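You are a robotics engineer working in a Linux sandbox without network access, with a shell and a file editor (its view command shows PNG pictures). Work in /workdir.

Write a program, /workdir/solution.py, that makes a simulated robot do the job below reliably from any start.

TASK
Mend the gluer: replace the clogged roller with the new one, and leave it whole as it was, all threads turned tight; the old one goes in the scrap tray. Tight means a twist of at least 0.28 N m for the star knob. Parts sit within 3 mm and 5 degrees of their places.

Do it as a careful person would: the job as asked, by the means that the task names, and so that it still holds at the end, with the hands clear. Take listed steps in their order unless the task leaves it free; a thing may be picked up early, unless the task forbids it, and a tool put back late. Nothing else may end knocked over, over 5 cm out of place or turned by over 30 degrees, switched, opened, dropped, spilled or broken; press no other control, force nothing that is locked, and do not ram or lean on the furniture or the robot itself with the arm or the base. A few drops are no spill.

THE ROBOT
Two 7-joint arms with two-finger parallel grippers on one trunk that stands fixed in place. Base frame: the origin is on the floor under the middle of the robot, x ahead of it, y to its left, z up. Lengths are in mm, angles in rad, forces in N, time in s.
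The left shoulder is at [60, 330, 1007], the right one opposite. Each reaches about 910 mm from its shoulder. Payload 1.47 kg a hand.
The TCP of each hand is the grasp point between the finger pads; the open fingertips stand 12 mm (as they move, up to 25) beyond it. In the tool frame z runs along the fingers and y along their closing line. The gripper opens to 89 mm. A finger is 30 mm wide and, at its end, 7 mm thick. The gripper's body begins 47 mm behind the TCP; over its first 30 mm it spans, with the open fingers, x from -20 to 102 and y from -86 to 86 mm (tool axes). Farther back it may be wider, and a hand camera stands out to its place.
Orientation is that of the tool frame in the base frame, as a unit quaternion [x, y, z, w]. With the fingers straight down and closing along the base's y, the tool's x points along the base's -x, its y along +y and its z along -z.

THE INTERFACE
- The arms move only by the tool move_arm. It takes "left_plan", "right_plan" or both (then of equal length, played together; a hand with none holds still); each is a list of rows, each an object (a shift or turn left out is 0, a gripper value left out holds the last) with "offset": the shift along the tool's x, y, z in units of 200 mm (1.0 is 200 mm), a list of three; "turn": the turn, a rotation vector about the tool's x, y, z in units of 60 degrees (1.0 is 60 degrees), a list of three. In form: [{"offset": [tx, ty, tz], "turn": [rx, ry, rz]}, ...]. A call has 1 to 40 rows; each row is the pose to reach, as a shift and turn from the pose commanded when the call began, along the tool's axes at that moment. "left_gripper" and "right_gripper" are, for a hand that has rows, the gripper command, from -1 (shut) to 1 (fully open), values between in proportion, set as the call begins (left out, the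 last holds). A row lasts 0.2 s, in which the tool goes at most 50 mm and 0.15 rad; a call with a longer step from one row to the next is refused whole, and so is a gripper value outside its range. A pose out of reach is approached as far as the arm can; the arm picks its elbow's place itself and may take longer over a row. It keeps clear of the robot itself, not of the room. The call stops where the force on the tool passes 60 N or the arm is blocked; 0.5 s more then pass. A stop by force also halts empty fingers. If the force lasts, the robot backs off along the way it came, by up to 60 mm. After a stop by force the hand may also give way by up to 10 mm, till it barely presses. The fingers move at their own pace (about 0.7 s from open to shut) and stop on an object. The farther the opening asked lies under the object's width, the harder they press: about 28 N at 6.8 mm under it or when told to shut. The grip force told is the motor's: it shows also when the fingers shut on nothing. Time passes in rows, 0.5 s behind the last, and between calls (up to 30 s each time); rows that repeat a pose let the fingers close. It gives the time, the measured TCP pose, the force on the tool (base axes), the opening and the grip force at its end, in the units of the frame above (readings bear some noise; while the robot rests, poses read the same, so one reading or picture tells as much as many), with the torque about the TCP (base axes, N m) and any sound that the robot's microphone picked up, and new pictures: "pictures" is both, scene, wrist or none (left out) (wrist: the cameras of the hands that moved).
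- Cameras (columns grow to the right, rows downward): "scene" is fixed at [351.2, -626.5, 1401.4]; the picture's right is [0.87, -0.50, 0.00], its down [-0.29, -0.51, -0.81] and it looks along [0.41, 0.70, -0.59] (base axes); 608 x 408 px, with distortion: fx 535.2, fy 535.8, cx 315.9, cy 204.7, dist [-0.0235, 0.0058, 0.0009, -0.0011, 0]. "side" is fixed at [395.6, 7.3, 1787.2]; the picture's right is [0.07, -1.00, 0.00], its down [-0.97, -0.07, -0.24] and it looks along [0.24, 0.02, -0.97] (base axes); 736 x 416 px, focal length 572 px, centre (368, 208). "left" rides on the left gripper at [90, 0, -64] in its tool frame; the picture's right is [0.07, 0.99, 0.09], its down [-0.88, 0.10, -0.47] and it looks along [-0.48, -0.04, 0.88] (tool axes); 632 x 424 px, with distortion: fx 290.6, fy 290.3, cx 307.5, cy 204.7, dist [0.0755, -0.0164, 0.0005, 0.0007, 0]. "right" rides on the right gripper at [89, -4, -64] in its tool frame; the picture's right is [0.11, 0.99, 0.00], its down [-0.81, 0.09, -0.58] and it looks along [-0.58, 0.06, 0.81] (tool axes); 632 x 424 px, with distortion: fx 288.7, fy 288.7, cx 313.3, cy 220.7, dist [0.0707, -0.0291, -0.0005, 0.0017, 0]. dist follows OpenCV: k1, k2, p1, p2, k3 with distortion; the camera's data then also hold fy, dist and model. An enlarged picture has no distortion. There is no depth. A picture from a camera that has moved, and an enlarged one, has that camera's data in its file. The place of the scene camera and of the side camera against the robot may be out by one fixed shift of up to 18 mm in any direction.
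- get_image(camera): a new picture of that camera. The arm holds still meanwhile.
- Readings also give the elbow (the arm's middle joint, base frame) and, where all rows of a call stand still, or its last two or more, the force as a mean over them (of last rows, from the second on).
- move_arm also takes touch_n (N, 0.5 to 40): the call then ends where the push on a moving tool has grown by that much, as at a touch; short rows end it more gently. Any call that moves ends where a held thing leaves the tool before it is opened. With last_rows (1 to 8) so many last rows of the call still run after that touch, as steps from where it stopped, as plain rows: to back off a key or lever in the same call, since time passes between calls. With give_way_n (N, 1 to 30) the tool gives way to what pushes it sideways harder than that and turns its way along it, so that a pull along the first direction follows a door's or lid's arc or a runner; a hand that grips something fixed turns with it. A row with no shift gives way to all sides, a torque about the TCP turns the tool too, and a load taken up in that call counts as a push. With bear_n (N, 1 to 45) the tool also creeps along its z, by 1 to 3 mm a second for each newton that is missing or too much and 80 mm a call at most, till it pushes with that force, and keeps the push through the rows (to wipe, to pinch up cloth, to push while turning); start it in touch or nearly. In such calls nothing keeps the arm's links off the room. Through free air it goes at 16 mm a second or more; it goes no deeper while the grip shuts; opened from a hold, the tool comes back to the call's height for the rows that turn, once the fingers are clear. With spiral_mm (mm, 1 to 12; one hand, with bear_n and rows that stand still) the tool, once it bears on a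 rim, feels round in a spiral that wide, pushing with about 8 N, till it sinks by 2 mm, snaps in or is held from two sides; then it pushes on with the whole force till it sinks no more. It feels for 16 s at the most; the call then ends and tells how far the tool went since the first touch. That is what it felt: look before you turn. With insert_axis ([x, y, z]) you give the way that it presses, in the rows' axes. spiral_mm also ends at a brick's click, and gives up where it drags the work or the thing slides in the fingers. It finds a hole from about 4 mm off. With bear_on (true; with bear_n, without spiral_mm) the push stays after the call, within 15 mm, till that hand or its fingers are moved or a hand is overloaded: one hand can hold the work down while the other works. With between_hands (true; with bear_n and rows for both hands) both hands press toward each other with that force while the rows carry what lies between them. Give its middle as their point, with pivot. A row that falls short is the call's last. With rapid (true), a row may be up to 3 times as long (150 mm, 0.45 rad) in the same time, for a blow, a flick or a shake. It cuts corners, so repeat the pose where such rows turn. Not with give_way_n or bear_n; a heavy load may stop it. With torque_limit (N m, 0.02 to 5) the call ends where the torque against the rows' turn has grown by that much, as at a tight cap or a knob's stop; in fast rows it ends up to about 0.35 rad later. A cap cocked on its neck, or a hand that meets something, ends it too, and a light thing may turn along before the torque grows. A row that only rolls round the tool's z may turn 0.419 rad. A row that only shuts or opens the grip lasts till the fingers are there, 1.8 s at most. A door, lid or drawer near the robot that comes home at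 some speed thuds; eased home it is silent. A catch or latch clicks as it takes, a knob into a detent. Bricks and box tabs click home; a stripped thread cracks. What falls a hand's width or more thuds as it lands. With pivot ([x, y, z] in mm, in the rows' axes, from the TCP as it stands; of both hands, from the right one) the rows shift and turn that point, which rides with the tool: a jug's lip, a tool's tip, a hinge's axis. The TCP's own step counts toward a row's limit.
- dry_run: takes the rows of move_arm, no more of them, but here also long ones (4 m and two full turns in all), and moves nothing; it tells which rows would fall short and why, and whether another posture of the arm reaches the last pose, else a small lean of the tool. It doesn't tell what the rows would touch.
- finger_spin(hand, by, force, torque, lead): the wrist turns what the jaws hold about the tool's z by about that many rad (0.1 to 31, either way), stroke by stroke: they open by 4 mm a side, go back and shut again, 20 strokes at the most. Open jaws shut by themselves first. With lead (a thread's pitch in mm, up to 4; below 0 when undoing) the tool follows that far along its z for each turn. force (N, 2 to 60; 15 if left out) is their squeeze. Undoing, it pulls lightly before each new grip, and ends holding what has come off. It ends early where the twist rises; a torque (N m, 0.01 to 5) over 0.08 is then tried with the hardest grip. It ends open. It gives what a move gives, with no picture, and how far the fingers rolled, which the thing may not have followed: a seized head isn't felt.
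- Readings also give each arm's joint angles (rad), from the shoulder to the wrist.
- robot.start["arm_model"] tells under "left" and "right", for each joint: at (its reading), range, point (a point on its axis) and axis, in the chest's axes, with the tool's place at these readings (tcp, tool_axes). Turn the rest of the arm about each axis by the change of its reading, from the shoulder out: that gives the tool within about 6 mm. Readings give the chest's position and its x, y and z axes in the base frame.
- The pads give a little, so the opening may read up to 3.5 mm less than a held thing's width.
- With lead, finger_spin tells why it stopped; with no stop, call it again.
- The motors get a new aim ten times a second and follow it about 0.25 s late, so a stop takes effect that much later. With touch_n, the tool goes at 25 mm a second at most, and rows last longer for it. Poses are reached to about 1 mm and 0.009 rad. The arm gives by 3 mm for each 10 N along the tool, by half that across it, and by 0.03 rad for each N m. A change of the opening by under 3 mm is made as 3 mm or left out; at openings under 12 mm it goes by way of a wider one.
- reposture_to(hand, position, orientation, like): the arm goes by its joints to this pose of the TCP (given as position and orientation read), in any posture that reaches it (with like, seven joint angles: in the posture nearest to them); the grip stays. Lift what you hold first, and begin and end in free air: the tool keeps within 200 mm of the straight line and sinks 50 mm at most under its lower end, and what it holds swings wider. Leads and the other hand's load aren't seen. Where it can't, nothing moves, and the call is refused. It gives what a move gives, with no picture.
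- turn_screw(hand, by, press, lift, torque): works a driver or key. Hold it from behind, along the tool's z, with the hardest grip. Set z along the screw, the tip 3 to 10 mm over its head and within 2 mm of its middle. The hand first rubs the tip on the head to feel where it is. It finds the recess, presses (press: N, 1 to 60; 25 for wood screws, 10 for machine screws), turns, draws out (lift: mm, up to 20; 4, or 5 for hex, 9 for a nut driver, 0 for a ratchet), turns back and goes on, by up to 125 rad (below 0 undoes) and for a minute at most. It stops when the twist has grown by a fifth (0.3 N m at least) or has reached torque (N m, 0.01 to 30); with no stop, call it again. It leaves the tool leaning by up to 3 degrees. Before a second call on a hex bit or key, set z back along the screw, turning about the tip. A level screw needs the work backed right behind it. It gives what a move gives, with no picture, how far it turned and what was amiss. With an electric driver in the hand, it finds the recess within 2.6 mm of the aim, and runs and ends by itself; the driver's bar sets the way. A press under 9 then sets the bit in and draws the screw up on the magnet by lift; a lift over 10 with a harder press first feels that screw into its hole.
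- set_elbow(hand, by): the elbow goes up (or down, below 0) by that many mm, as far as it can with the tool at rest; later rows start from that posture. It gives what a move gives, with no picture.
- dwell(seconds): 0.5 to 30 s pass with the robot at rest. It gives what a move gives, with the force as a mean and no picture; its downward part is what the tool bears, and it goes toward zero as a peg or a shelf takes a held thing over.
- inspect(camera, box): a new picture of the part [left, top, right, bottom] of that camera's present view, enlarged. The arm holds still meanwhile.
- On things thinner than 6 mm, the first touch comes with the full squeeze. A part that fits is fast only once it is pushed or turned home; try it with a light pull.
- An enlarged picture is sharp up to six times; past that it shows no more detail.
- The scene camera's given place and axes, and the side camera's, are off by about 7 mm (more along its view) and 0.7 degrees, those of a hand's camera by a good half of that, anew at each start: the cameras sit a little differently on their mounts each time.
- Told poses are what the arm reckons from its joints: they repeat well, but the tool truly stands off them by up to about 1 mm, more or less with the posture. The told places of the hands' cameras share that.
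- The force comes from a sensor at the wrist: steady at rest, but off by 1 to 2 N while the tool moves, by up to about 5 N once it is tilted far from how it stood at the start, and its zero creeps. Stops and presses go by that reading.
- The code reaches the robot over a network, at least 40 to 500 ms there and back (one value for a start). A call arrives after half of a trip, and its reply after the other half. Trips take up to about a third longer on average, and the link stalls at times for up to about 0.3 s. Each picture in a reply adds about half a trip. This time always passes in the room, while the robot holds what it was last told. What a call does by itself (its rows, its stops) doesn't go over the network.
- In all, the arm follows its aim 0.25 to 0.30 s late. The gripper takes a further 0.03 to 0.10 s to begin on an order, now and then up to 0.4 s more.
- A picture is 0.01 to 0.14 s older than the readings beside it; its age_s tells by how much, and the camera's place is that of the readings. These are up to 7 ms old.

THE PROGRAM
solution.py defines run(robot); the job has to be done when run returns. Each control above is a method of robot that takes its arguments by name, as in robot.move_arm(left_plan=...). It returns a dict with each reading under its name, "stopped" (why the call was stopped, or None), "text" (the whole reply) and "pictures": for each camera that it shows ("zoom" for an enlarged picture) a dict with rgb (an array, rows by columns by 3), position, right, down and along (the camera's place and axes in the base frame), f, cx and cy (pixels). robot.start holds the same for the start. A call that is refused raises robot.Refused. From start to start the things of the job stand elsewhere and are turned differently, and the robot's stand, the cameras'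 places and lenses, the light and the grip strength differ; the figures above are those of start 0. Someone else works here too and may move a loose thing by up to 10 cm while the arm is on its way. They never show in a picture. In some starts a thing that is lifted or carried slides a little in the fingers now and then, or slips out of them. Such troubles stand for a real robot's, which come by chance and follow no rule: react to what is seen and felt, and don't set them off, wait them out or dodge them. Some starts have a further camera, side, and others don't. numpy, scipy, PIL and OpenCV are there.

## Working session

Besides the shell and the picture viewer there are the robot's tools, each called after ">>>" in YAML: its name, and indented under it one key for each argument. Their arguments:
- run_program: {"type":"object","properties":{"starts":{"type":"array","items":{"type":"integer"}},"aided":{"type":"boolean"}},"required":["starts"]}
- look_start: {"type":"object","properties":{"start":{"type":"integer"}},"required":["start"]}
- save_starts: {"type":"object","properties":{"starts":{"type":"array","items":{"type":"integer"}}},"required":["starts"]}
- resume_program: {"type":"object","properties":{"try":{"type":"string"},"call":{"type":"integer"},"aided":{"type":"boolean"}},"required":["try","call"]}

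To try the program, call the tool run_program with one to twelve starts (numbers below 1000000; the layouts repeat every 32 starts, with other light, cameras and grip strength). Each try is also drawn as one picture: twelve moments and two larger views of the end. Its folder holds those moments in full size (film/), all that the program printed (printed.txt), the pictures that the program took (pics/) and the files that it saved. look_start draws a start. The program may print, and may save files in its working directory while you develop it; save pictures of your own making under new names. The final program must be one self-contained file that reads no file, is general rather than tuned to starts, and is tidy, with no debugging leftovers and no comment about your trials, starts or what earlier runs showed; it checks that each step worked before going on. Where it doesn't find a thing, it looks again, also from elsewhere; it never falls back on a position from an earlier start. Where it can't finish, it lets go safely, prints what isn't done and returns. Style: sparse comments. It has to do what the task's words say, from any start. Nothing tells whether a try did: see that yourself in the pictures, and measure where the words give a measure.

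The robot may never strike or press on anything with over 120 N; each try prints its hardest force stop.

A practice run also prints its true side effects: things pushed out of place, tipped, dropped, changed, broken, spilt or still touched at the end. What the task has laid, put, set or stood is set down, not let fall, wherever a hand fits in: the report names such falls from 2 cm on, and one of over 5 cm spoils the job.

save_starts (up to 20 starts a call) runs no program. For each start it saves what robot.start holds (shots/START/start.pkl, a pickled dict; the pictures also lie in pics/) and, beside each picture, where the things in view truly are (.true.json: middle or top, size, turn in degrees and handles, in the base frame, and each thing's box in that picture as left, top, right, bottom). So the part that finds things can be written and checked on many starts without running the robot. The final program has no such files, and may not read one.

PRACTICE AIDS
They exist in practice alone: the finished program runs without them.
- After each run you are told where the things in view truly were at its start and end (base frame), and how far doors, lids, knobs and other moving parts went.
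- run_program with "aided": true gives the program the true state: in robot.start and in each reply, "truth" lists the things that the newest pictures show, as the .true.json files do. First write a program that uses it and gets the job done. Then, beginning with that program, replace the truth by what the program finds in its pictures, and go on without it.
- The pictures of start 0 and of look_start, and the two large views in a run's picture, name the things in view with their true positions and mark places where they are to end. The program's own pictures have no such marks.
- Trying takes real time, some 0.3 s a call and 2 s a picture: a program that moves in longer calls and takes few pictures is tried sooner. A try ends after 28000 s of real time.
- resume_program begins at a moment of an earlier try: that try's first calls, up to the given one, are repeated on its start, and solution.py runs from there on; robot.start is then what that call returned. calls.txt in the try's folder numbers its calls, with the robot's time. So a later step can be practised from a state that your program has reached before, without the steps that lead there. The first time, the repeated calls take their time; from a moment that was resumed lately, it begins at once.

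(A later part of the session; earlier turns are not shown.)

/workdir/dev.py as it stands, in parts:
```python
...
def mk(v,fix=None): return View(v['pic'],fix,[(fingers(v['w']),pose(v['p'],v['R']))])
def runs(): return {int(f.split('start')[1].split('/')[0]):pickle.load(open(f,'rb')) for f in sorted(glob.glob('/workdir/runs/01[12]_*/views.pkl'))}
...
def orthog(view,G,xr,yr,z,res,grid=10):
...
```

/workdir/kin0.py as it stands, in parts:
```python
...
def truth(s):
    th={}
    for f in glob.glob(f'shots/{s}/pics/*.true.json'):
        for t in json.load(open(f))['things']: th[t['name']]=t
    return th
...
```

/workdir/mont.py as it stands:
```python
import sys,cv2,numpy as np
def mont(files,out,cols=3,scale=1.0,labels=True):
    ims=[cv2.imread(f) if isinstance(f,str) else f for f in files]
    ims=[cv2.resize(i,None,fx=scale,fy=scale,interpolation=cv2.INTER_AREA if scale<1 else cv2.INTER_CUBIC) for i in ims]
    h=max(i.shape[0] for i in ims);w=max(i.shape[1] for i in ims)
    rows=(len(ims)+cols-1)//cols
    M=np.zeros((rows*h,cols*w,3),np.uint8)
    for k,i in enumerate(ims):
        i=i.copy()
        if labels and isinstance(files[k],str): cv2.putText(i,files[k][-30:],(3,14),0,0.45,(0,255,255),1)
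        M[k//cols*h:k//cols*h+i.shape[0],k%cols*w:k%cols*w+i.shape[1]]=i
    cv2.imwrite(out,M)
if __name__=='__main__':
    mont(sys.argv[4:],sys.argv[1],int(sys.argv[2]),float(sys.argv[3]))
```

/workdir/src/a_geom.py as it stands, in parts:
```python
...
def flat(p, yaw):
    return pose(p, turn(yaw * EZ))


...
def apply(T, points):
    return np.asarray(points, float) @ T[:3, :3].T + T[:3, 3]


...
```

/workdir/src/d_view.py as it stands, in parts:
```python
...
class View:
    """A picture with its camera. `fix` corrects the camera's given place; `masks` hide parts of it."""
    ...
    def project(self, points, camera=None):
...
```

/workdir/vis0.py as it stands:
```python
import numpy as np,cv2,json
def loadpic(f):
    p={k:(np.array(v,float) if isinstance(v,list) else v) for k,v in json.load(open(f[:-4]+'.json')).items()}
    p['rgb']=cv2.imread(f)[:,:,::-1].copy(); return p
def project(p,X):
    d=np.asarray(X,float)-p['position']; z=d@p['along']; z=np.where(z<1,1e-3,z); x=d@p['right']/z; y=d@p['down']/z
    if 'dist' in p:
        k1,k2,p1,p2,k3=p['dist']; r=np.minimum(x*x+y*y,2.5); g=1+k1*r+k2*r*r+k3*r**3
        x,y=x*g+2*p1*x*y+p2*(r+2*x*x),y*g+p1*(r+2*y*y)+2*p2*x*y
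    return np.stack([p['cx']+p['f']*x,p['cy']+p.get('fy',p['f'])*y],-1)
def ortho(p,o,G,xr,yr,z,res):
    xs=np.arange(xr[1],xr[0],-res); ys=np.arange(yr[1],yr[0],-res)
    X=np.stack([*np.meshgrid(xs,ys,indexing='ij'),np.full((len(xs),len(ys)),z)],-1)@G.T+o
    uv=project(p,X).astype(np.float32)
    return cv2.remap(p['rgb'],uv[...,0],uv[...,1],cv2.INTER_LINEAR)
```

View /workdir/v/a.png

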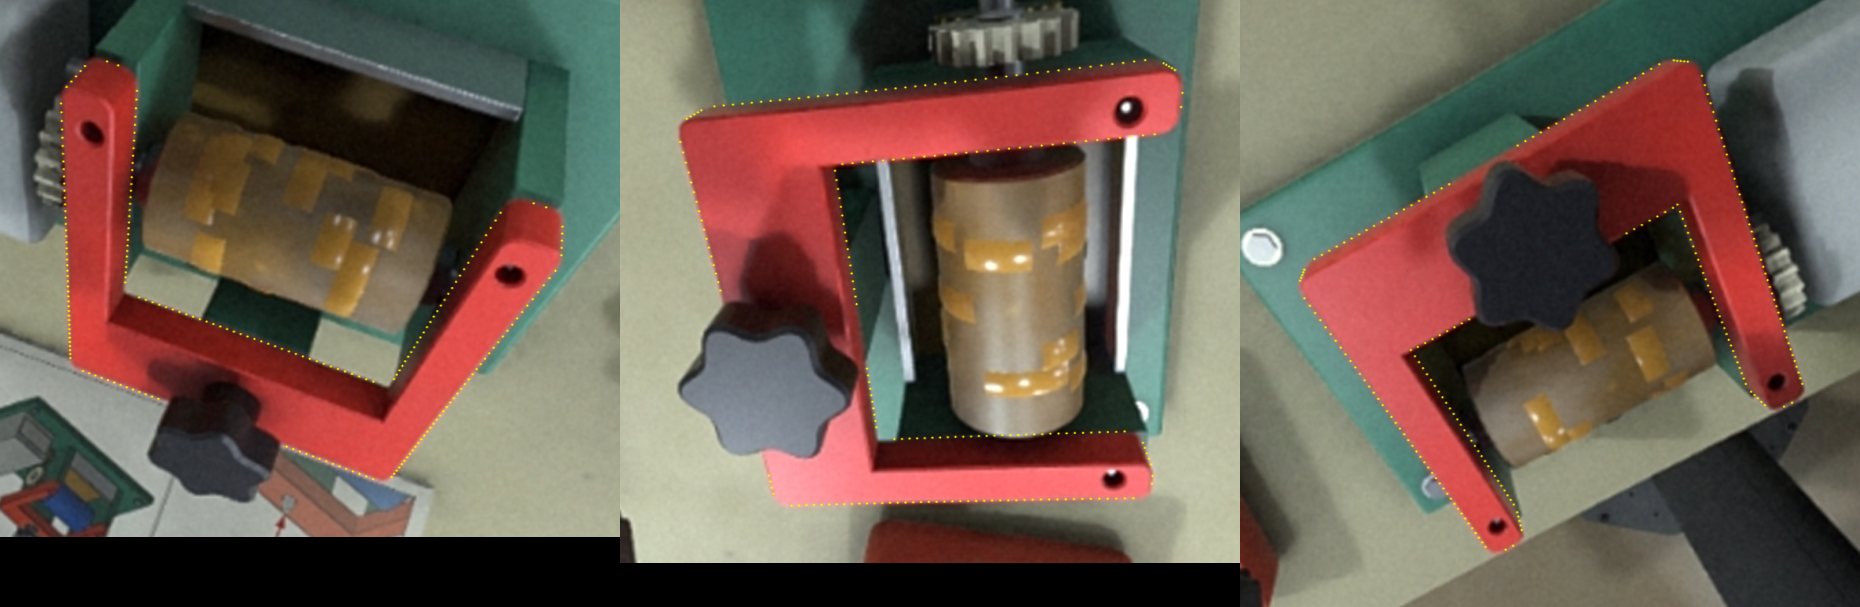

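```bash
cd /workdir; cat > t3.py <<'E'
from dev import *
C=pickle.load(open('cal.pkl','rb')); G,fix=C[0,'left']
P='runs/008_start0/pics/'
a=View(loadpic(P+'119_left.png'),fix); b=View(loadpic(P+'124_left.png'),fix); c=View(loadpic(P+'122_left.png'),fix); d=View(loadpic(P+'126_left.png'),fix)
def tri(obs):
    from scipy.optimize import least_squares
    r=least_squares(lambda X:np.concatenate([v.project(apply(G,X))-uv for v,uv in obs]),[0,0,-40]); return r.x,np.abs(r.fun).max().round(1)
mont([orthog(a,G,(-80,70),(-90,70),-8,.26),orthog(b,G,(-80,70),(-90,70),-8,.26),orthog(c,G,(-80,70),(-90,70),-8,.26)],'v/a.png',3)
mont([orthog(b,G,(-120,80),(-200,120),-72,.4),orthog(d,G,(-120,80),(-200,120),-72,.4)],'v/b.png',2)
E
python3 t3.py
```

```text
(no output)
```

View /workdir/v/a.png

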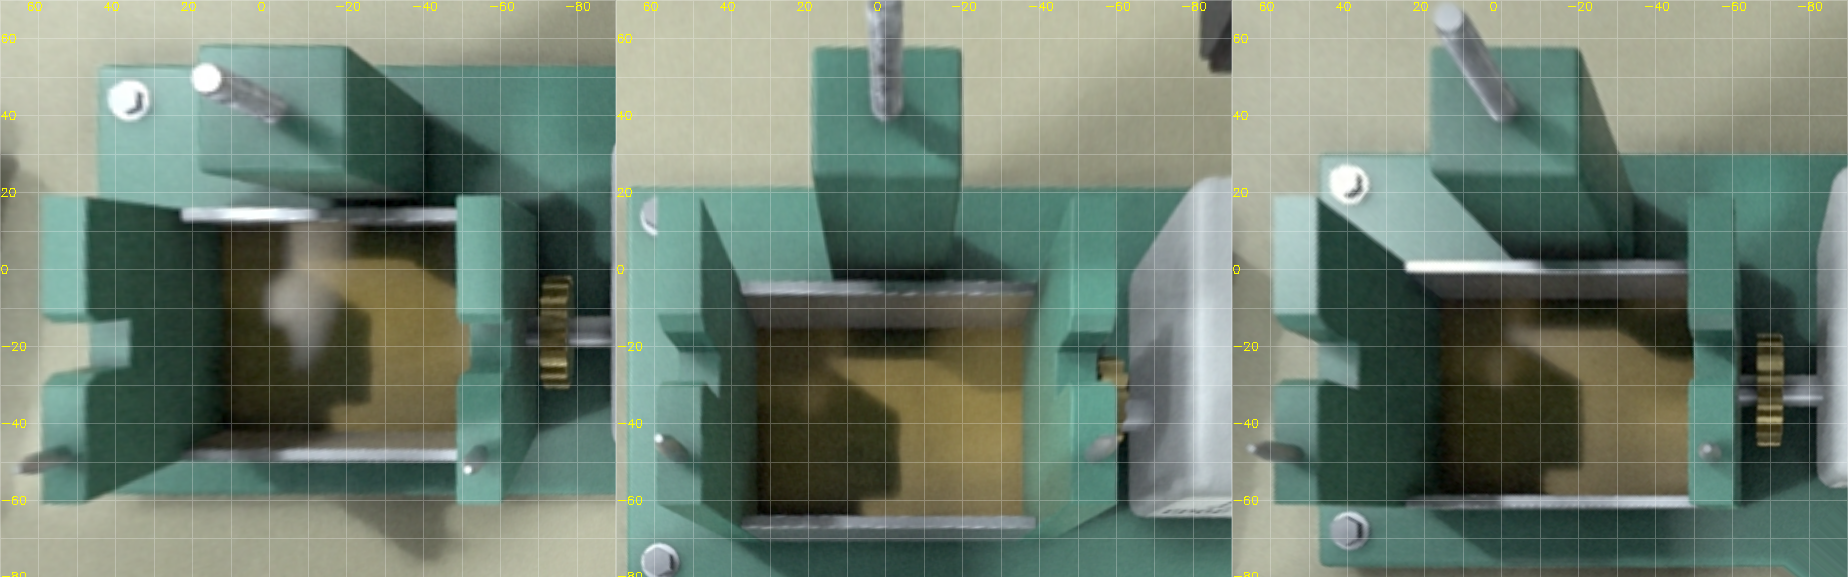

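View /workdir/v/b.png

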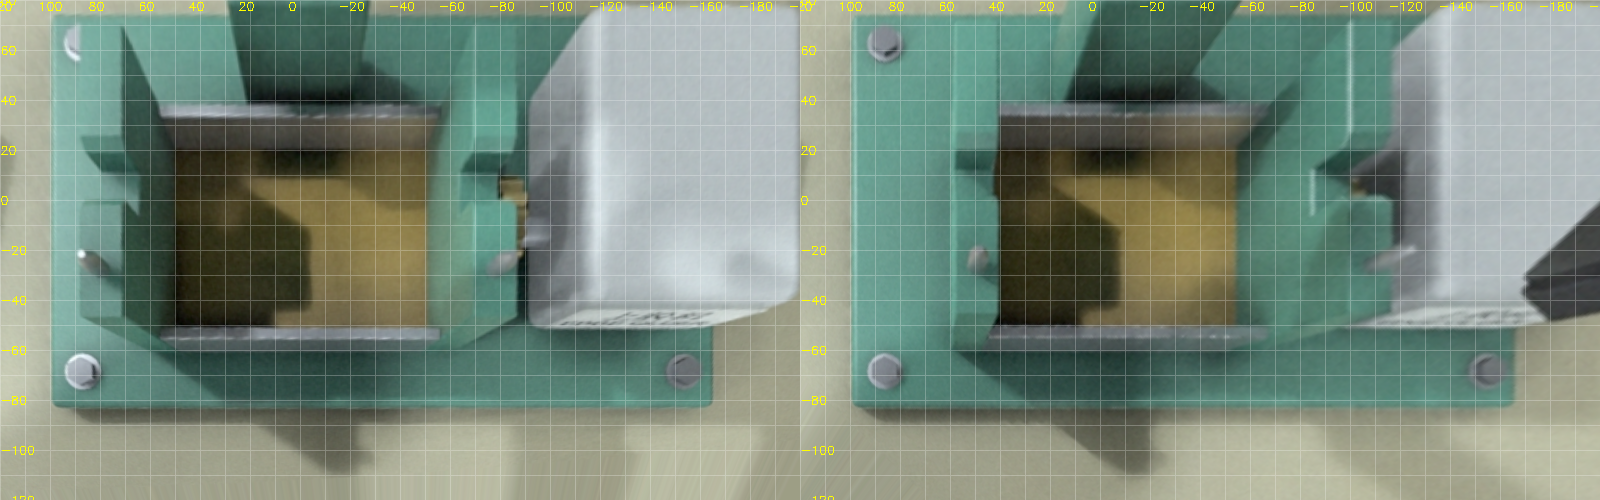

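```bash
cd /workdir; cat > t4.py <<'E'
from dev import *
C=pickle.load(open('cal.pkl','rb')); D=runs()
V=D[0]; T=truth(0); fix=C[0,'right'][1]
rv=[mk(v,fix) for v in V if v['tag']=='roller']
Rr=flat(T['roller']['centre'],T['roller']['yaw']+90); Cr=flat((689,-246,740),-95+90)
rv.append(View(loadpic('runs/003_start0/pics/029_right.png'),fix))
G,fl=C[0,'left']
kv=[mk(v,fl) for v in V if v['tag']=='cal' and v['side']=='left']
K=G@flat((42,0,37),-36)
mont([orthog(rv[1],Rr,(-40,40),(-85,85),0,.2),orthog(rv[2],Rr,(-40,40),(-85,85),0,.2),orthog(rv[0],Cr,(-40,40),(-85,85),36,.2),orthog(rv[1],Cr,(-40,40),(-85,85),36,.2)],'v/a.png',2)
mont([orthog(v,K,(-30,30),(-30,30),0,.15,5) for v in kv[1:]],'v/b.png',4)
E
python3 t4.py
```

```text
(no output)
```

View /workdir/v/a.png

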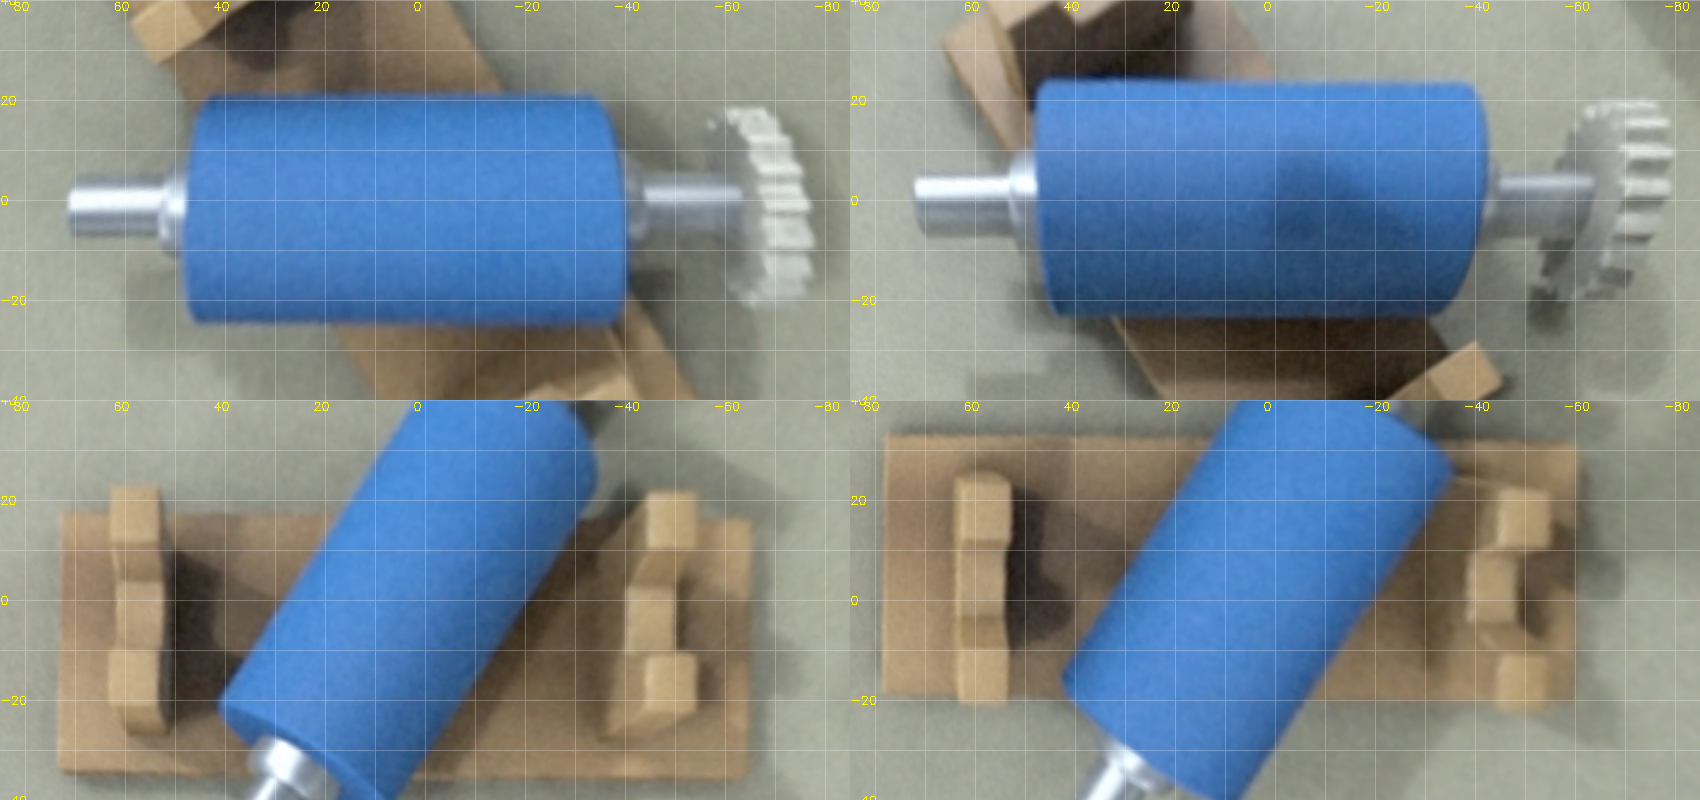

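View /workdir/v/b.png

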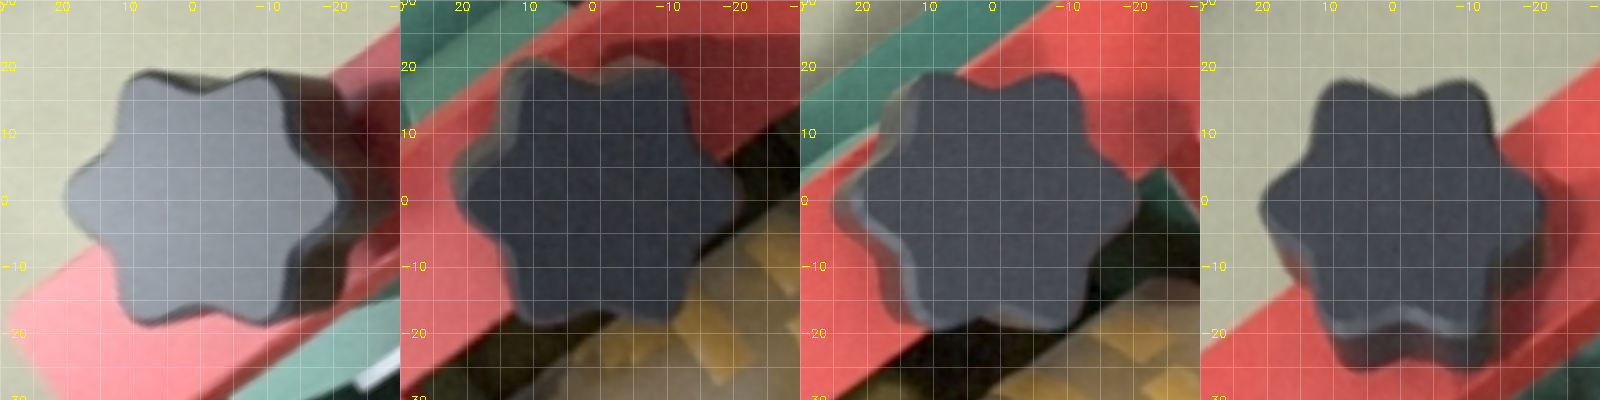

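```bash
cd /workdir && ls && wc src/*.py && cat src/a_geom.py src/b_shape.py
```

```text
cal.pkl
dev.py
ex1.py
ex2.py
ex3.py
ex4.py
ex5.py
ex6.py
ex7.py
exh.py
kin0.py
lib0.py
mont.py
pics
runs
shots
solution.py
src
start0
t1.py
t2.py
t3.py
t4.py
tab.py
v
vis0.py
   85   210  1660 src/a_geom.py
   88   510  3595 src/b_shape.py
  131   903  6329 src/d_view.py
  304  1623 11584 total
"""Replace the gluer's clogged roller: knob off, yoke off, swap rollers, yoke on, knob tight."""
import math

import cv2
import numpy as np
from scipy.spatial.transform import Rotation

# Lengths are in mm and angles in degrees. Poses are 4 x 4 matrices.
EX, EY, EZ = np.eye(3)


class Trouble(Exception):
    pass


def vec(*values):
    return np.array(values, float)


def norm(v):
    return float(np.linalg.norm(v))


def unit(v):
    v = np.asarray(v, float)
    return v / np.maximum(np.linalg.norm(v, axis=-1, keepdims=True), 1e-9)


def wrap(angle, period=360.0):
    return (angle + period / 2) % period - period / 2


def turn(rotvec):
    return Rotation.from_rotvec(np.asarray(rotvec, float), degrees=True).as_matrix()


def rotvec(R):
    return Rotation.from_matrix(R).as_rotvec(degrees=True)


def pose(p=(0, 0, 0), R=None):
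    T = np.eye(4)
    T[:3, 3] = p
    if R is not None:
        T[:3, :3] = R
    return T


def flat(p, yaw):
    return pose(p, turn(yaw * EZ))


def nudge(x):
    return pose(x[:3], turn(x[3:6]))


def inv(T):
    return pose(-T[:3, :3].T @ T[:3, 3], T[:3, :3].T)


def apply(T, points):
    return np.asarray(points, float) @ T[:3, :3].T + T[:3, 3]


def heading(v):
    return math.degrees(math.atan2(v[1], v[0]))


def ray(yaw):
    return vec(math.cos(math.radians(yaw)), math.sin(math.radians(yaw)), 0)


def between(a, b):
    return math.degrees(math.acos(np.clip(unit(a) @ unit(b), -1, 1)))


def rectangle(x0, x1, y0, y1):
    return [(x0, y0), (x1, y0), (x1, y1), (x0, y1)]


def circle(r, n=16, centre=(0, 0)):
    a = np.arange(n) * 2 * math.pi / n
    return np.c_[np.cos(a), np.sin(a)] * r + centre


# ---------------------------------------------------------------- shapes

RED, GREEN, BLUE, ANY = range(4)
ALONG_Y = pose(R=turn(-90 * EX))


class Shape:
    """Convex solids, which hide things, and samples of rounded edges, which are fitted."""

    def __init__(self):
        self.solids = []
        self.edges = np.zeros((0, 14))

    def solid(self, polygon, z0, z1, frame=None):
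        a = np.asarray(polygon, float)
        side = unit(np.roll(a, -1, 0) - a)
        n = np.r_[np.c_[side[:, 1], -side[:, 0], 0 * side[:, 0]], [EZ, -EZ]]
        d = np.r_[(n[:-2, :2] * a).sum(1), z1, -z0]
        if frame is not None:
            n = n @ frame[:3, :3].T
            d = d + n @ frame[:3, 3]
        self.solids.append((n, d))
        return self

    def edge(self, a, b, n1, n2, radius, colour, frame, margin=0.0, gap=2.5):
        length = norm(b - a) - 2 * margin
        if length <= 0:
            return
        frame = np.eye(4) if frame is None else frame
        t = unit(b - a)
        count = max(1, round(length / gap))
        s = margin + (np.arange(count) + 0.5) * length / count
        core = apply(frame, a + s[:, None] * t - radius * (n1 + n2) / (1 + n1 @ n2))
        rest = np.r_[(np.array([t, n1, n2]) @ frame[:3, :3].T).ravel(), radius, colour]
        self.edges = np.r_[self.edges, np.c_[core, np.tile(rest, (count, 1))]]

    def outline(self, polygon, z0, z1, colour, fillet=0.0, corner=0.0, frame=None, faces=(-1, 1), uprights=True):
        a = np.c_[np.asarray(polygon, float), np.zeros(len(polygon))]
        b = np.roll(a, -1, 0)
        out = np.cross(unit(b - a), EZ)
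        for i in range(len(a)):
            for s in faces:
                z = EZ * (z1 if s > 0 else z0)
                self.edge(a[i] + z, b[i] + z, out[i], s * EZ, fillet, colour, frame, corner)
            if uprights and np.cross(out[i - 1], out[i])[2] > 0:
                self.edge(a[i] + z0 * EZ, a[i] + z1 * EZ, out[i - 1], out[i], corner, colour, frame, fillet + 0.5)
        return self

    def block(self, x0, x1, y0, y1, z0, z1, colour=None, **options):
        polygon = rectangle(x0, x1, y0, y1)
        if colour is not None:
            self.outline(polygon, z0, z1, colour, **options)
        return self.solid(polygon, z0, z1)

    def rod(self, r, z0, z1, colour=None, frame=None, fillet=0.0, faces=(-1, 1)):
        if colour is not None:
            self.outline(circle(r, max(16, int(2.5 * r))), z0, z1, colour, fillet, 0, frame, faces, False)
            self.outline(rectangle(-r, r, -r, r), z0, z1, colour, fillet, r, frame, ())
        return self.solid(circle(r), z0, z1, frame)

    def hides(self, T, points, eye):
        local = inv(T)
        p = apply(local, points)
        d = apply(local, eye) - p
        hidden = np.zeros(len(p), bool)
        for n, limit in self.solids:
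            room, rate = limit - 0.6 - p @ n.T, d @ n.T
            t = room / np.where(abs(rate) < 1e-9, 1e-9, rate)
            enter = np.where(rate < -1e-9, t, 0).max(1)
            leave = np.where(rate >= -1e-9, t, 1).min(1)
            hidden |= leave > enter
        return hidden


def fingertip(width):
    """How far the fingertips stand beyond the TCP at this opening."""
    return math.sqrt(55 ** 2 - (width / 2 - 8.9) ** 2) - 30


def fingers(width):
    tip, shape = fingertip(width), Shape()
    for s in (-1, 1):
        for half, thick, z1 in ((17.5, 10, tip + 3), (17.5, 16, tip - 10), (19, 45, tip - 34)):
            y = sorted((s * (width / 2 - 2), s * (width / 2 + thick)))
            shape.block(-half, half, *y, -60, z1)
    return shape
```

```bash
cd /workdir && cat src/d_view.py dev.py t2.py
```

```text
# ---------------------------------------------------------------- pictures and model fitting

class View:
    """A picture with its camera. `fix` corrects the camera's given place; `masks` hide parts of it."""

    def __init__(self, picture, fix=None, masks=()):
        self.rgb = np.asarray(picture["rgb"], np.float32)
        self.given = pose(picture["position"], np.c_[picture["right"], picture["down"], picture["along"]])
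        self.fix = np.eye(4) if fix is None else fix
        self.focal = vec(picture["f"], picture.get("fy", picture["f"]))
        self.centre = vec(picture["cx"], picture["cy"])
        self.dist = np.asarray(picture.get("dist", np.zeros(5)), float)
        self.masks = list(masks)
        self.size = vec(*self.rgb.shape[1::-1])

    @property
    def camera(self):
        return self.given @ self.fix

    def project(self, points, camera=None):
        c = apply(inv(self.camera if camera is None else camera), points)
        z = np.maximum(c[..., 2], 1e-3)
        x, y = c[..., 0] / z, c[..., 1] / z
        k1, k2, p1, p2, k3 = self.dist
        r = np.minimum(x * x + y * y, 2.5)
        g = 1 + r * (k1 + r * (k2 + r * k3))
        xy = np.stack([x * g + 2 * p1 * x * y + p2 * (r + 2 * x * x), y * g + p1 * (r + 2 * y * y) + 2 * p2 * x * y], -1)
        return xy * self.focal + self.centre

    def inside(self, uv, margin=0):
        return ((uv >= margin) & (uv <= self.size - 1 - margin)).all(-1)

    def sees(self, points, parts=(), margin=2):
        seen = self.inside(self.project(points), margin)
        for shape, T in [*self.masks, *parts]:
            if seen.any():
                seen[seen] = ~shape.hides(T, points[seen], self.camera[:3, 3])
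        return seen

    def sample(self, uv, image=None):
        image = self.rgb if image is None else image
        grid = np.clip(uv, -9, 9999).astype(np.float32).reshape(len(uv), -1, 2)
        out = cv2.remap(image, grid, None, cv2.INTER_LINEAR, borderMode=cv2.BORDER_REPLICATE)
        return out.reshape(uv.shape[:-1] + image.shape[2:])


def contour(view, shape, T, parts):
    """The visible silhouette of a shape: points in its own frame, pixels, outward normals, colours."""
    core, along, n1, n2 = (shape.edges[:, i:i + 3] for i in (0, 3, 6, 9))
    sight = core - apply(inv(T), view.camera[:3, 3])
    out = unit(np.cross(along, sight))
    out *= np.sign((out * (n1 + n2)).sum(1))[:, None]
    points = core + out * shape.edges[:, 12:13]
    keep = (sight * n1).sum(1) * (sight * n2).sum(1) < 0
    keep[keep] = view.sees(apply(T, points[keep] + 0.3 * out[keep]), parts, 4)
    points, along, out = points[keep], along[keep], out[keep]
    uv = view.project(apply(T, points))
    normal = unit(view.project(apply(T, points + 0.1 * along)) - uv)[:, ::-1] * (1, -1)
    normal *= np.sign((normal * (view.project(apply(T, points + 0.1 * out)) - uv)).sum(1))[:, None]
    return points, uv, normal, shape.edges[keep, 13].astype(int)


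CONTRAST = np.array([[1, -1, 0], [-1, 1, 0], [-1, 0, 1], [0, 0, 0]], float)


def find_edges(view, uv, normal, colours, reach):
    """Along each normal, the offset of the best edge within reach, and its strength."""
    steps = np.arange(-reach - 2, reach + 2.1, 0.5)
    across = normal[:, ::-1] * (1, -1)
    line = uv[:, None] + steps[None, :, None] * normal[:, None]
    profile = sum(view.sample(line + k * across[:, None]) for k in (-1.2, 0, 1.2)) / 3
    drop = profile[:, :-4] + profile[:, 1:-3] - profile[:, 3:-1] - profile[:, 4:]
    strength = np.where((colours == ANY)[:, None], np.linalg.norm(drop, axis=2) * 0.5,
                        (drop * CONTRAST[colours][:, None]).sum(2)) / 2
    steps = steps[2:-2]
    left, mid, right = strength[:, :-2], strength[:, 1:-1], strength[:, 2:]
    merit = np.where((mid >= left) & (mid > right) & (mid > 0), np.sqrt(abs(mid)), 0)
    merit = merit * np.exp(-0.5 * (steps[1:-1] / reach) ** 2)
    i, k = np.arange(len(uv)), merit.argmax(1)
    a, b, c = left[i, k], mid[i, k], right[i, k]
    offset = steps[1:-1][k] + 0.25 * (a - c) / np.minimum(a - 2 * b + c, -1e-6)
    found = merit[i, k] > 0
    return np.where(found, offset, 0), np.where(found, b, 0)


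def fit(views, place, spread, reaches=(14, 9, 6, 4, 3, 2.5, 2.5), others=(), calibrate=False, start=None):
    """Fits the parts `place(x)` to the edges in the views; `spread` is how far each x is expected from 0.

    Returns x and the share of the silhouette that was found. With `calibrate` the camera's fix is fitted too.
    """
    n = len(spread)
    spread = np.r_[spread, 0.3, [5, 5, 5, 0.6, 0.6, 0.6] if calibrate else []]
    x = np.zeros(len(spread))
    if start is not None:
        x[:n] = start
    fix, share = views[0].fix, 0.0

    def errors(x):
        poses = [T for _, T in place(x[:n])]
        lens = fix @ nudge(x[n + 1:]) if calibrate else None
        return np.concatenate([
            ((v.project(apply(poses[i], p), v.given @ lens if calibrate else None) - goal) * normal).sum(1) + x[n]
            for v, i, p, goal, normal, _ in matches])

    for reach in reaches:
        parts, matches = place(x[:n]), []
        for view in views:
            for i, (shape, T) in enumerate(parts):
                points, uv, normal, colours = contour(view, shape, T, [*parts, *others])
                if len(points):
                    offset, strength = find_edges(view, uv, normal, colours, reach)
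                    matches.append((view, i, points, uv + offset[:, None] * normal, normal, strength))
        if sum(len(m[2]) for m in matches) < 12:
            return x[:n], 0.0
        strength = np.concatenate([m[5] for m in matches])
        trust = np.clip((strength - 3) / 12, 0, 1)
        e = errors(x)
        J = np.array([(errors(x + 0.01 * d) - e) / 0.01 for d in np.eye(len(x))]).T
        step = np.zeros(len(x))
        for scale in (0.6, 0.4, 0.25, 0.2, 0.2):
            scale *= reach
            w = trust / (1 + ((e + J @ step) / scale) ** 2) ** 2 / (scale + 0.5) ** 2
            step = -np.linalg.solve(J.T @ (J * w[:, None]) + np.diag(spread ** -2.0), J.T @ (w * e) + x / spread ** 2)
        x = x + step
        share = float(np.mean((abs(e + J @ step) < 1.0) & (strength > 6)))
        if calibrate:
            for view in views:
                view.fix = fix @ nudge(x[n + 1:])
    return x[:n], share


import glob,pickle,json,sys,time
for f in sorted(glob.glob('/workdir/src/[a-e]_*.py')): exec(compile(open(f).read(),f,'exec'))
from mont import mont
from vis0 import loadpic
from kin0 import truth
np.set_printoptions(precision=2,suppress=True,linewidth=200)
def mk(v,fix=None): return View(v['pic'],fix,[(fingers(v['w']),pose(v['p'],v['R']))])
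def runs(): return {int(f.split('start')[1].split('/')[0]):pickle.load(open(f,'rb')) for f in sorted(glob.glob('/workdir/runs/01[12]_*/views.pkl'))}
def draw(view,parts,scale=2,crop=True,pad=25,size=None):
    im=cv2.resize(view.rgb[:,:,::-1].astype(np.uint8),None,fx=scale,fy=scale,interpolation=cv2.INTER_CUBIC); U=[]
    for sh,T in parts:
        if len(sh.edges)==0: continue
        p,uv,n,c=contour(view,sh,T,parts); U.append(uv)
        for u in uv: cv2.circle(im,tuple(((u+.5)*scale*16-8).astype(int)),12,(0,255,255),-1,cv2.LINE_AA,4)
    U=np.concatenate(U)
    if crop and len(U):
        a=np.maximum((U.min(0)-pad)*scale,0).astype(int); b=((U.max(0)+pad)*scale).astype(int); im=im[a[1]:b[1],a[0]:b[0]]
    if size: k=size/max(im.shape[:2]); im=cv2.resize(im,None,fx=k,fy=k,interpolation=cv2.INTER_AREA)
    return im
def gtruth(s): y=truth(s)['bearing yoke']; return flat(y['centre'],y['yaw']+90)
def orthog(view,G,xr,yr,z,res,grid=10):
    xs=np.arange(xr[1],xr[0],-res); ys=np.arange(yr[1],yr[0],-res)
    X=apply(G,np.stack([*np.meshgrid(xs,ys,indexing='ij'),np.full((len(xs),len(ys)),z)],-1))
    im=np.clip(255*(view.sample(view.project(X))[:,:,::-1]/255)**0.75,0,255).astype(np.uint8).copy(); o=im.copy()
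    for x in range(-1000,1000,grid):
        r=int(round((xr[1]-x)/res)); c=int(round((yr[1]-x)/res))
        if 0<=r<len(xs): o[r]=255; 
        if 0<=c<len(ys): o[:,c]=255
    im=cv2.addWeighted(im,.75,o,.25,0)
    for x in range(-1000,1000,2*grid):
        cv2.putText(im,str(x),(0,int((xr[1]-x)/res)+4),0,.4,(0,255,255)); cv2.putText(im,str(x),(int((yr[1]-x)/res)-12,10),0,.4,(0,255,255))
    return im
from dev import *
def yoke(d):
    hx,hy,xb,ya,hz,f,c=np.array([59,62,25,48,8,1,4])+d
    s=Shape().outline([(-hx,-hy),(hx,-hy),(hx,hy),(-hx,hy),(-hx,ya),(xb,ya),(xb,-ya),(-hx,-ya)],-hz,hz,RED,f,c)
    return s.block(xb,hx-1,-hy+1,hy-1,-hz,hz).block(-hx+1,hx-1,ya,hy,-hz,hz).block(-hx+1,hx-1,-hy,-ya,-hz,hz)
Y=yoke(np.zeros(7))
occ=Shape().rod(23,8,40,frame=pose((42,0,0))).rod(22,-38,38,frame=pose((-21,0,-16))@ALONG_Y).rod(20,-78,-66,frame=pose((-21,0,-16))@ALONG_Y)
C={}
for s,V in runs().items():
    G=gtruth(s)
    for side in('left','right'):
        vs=[mk(v) for v in V if v['tag']=='cal' and v['side']==side]; t=time.time()
        x,sh=fit(vs,lambda x:[(Y,G@flat(x[:3],x[3]))],[10,10,10,5],others=[(occ,G)],calibrate=True)
        T=G@flat(x[:3],x[3]); C[s,side]=(T,vs[0].fix)
        per=[fit([v],lambda x:[(Y,T@nudge(x))],[5,5,5,3,3,3],others=[(occ,G)],reaches=(3,2.5,2.5))[0] for v in vs]
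        print(s,side,x,'%.2f'%sh,vs[0].fix[:3,3],rotvec(vs[0].fix[:3,:3]),'per',np.abs(per).max(0),'%.1fs'%(time.time()-t))
        if s==0 and side=='left': mont([draw(v,[(Y,T),(occ,T)],3,size=620) for v in vs[:3]],'v/a.png',3)
pickle.dump(C,open('cal.pkl','wb'))
```

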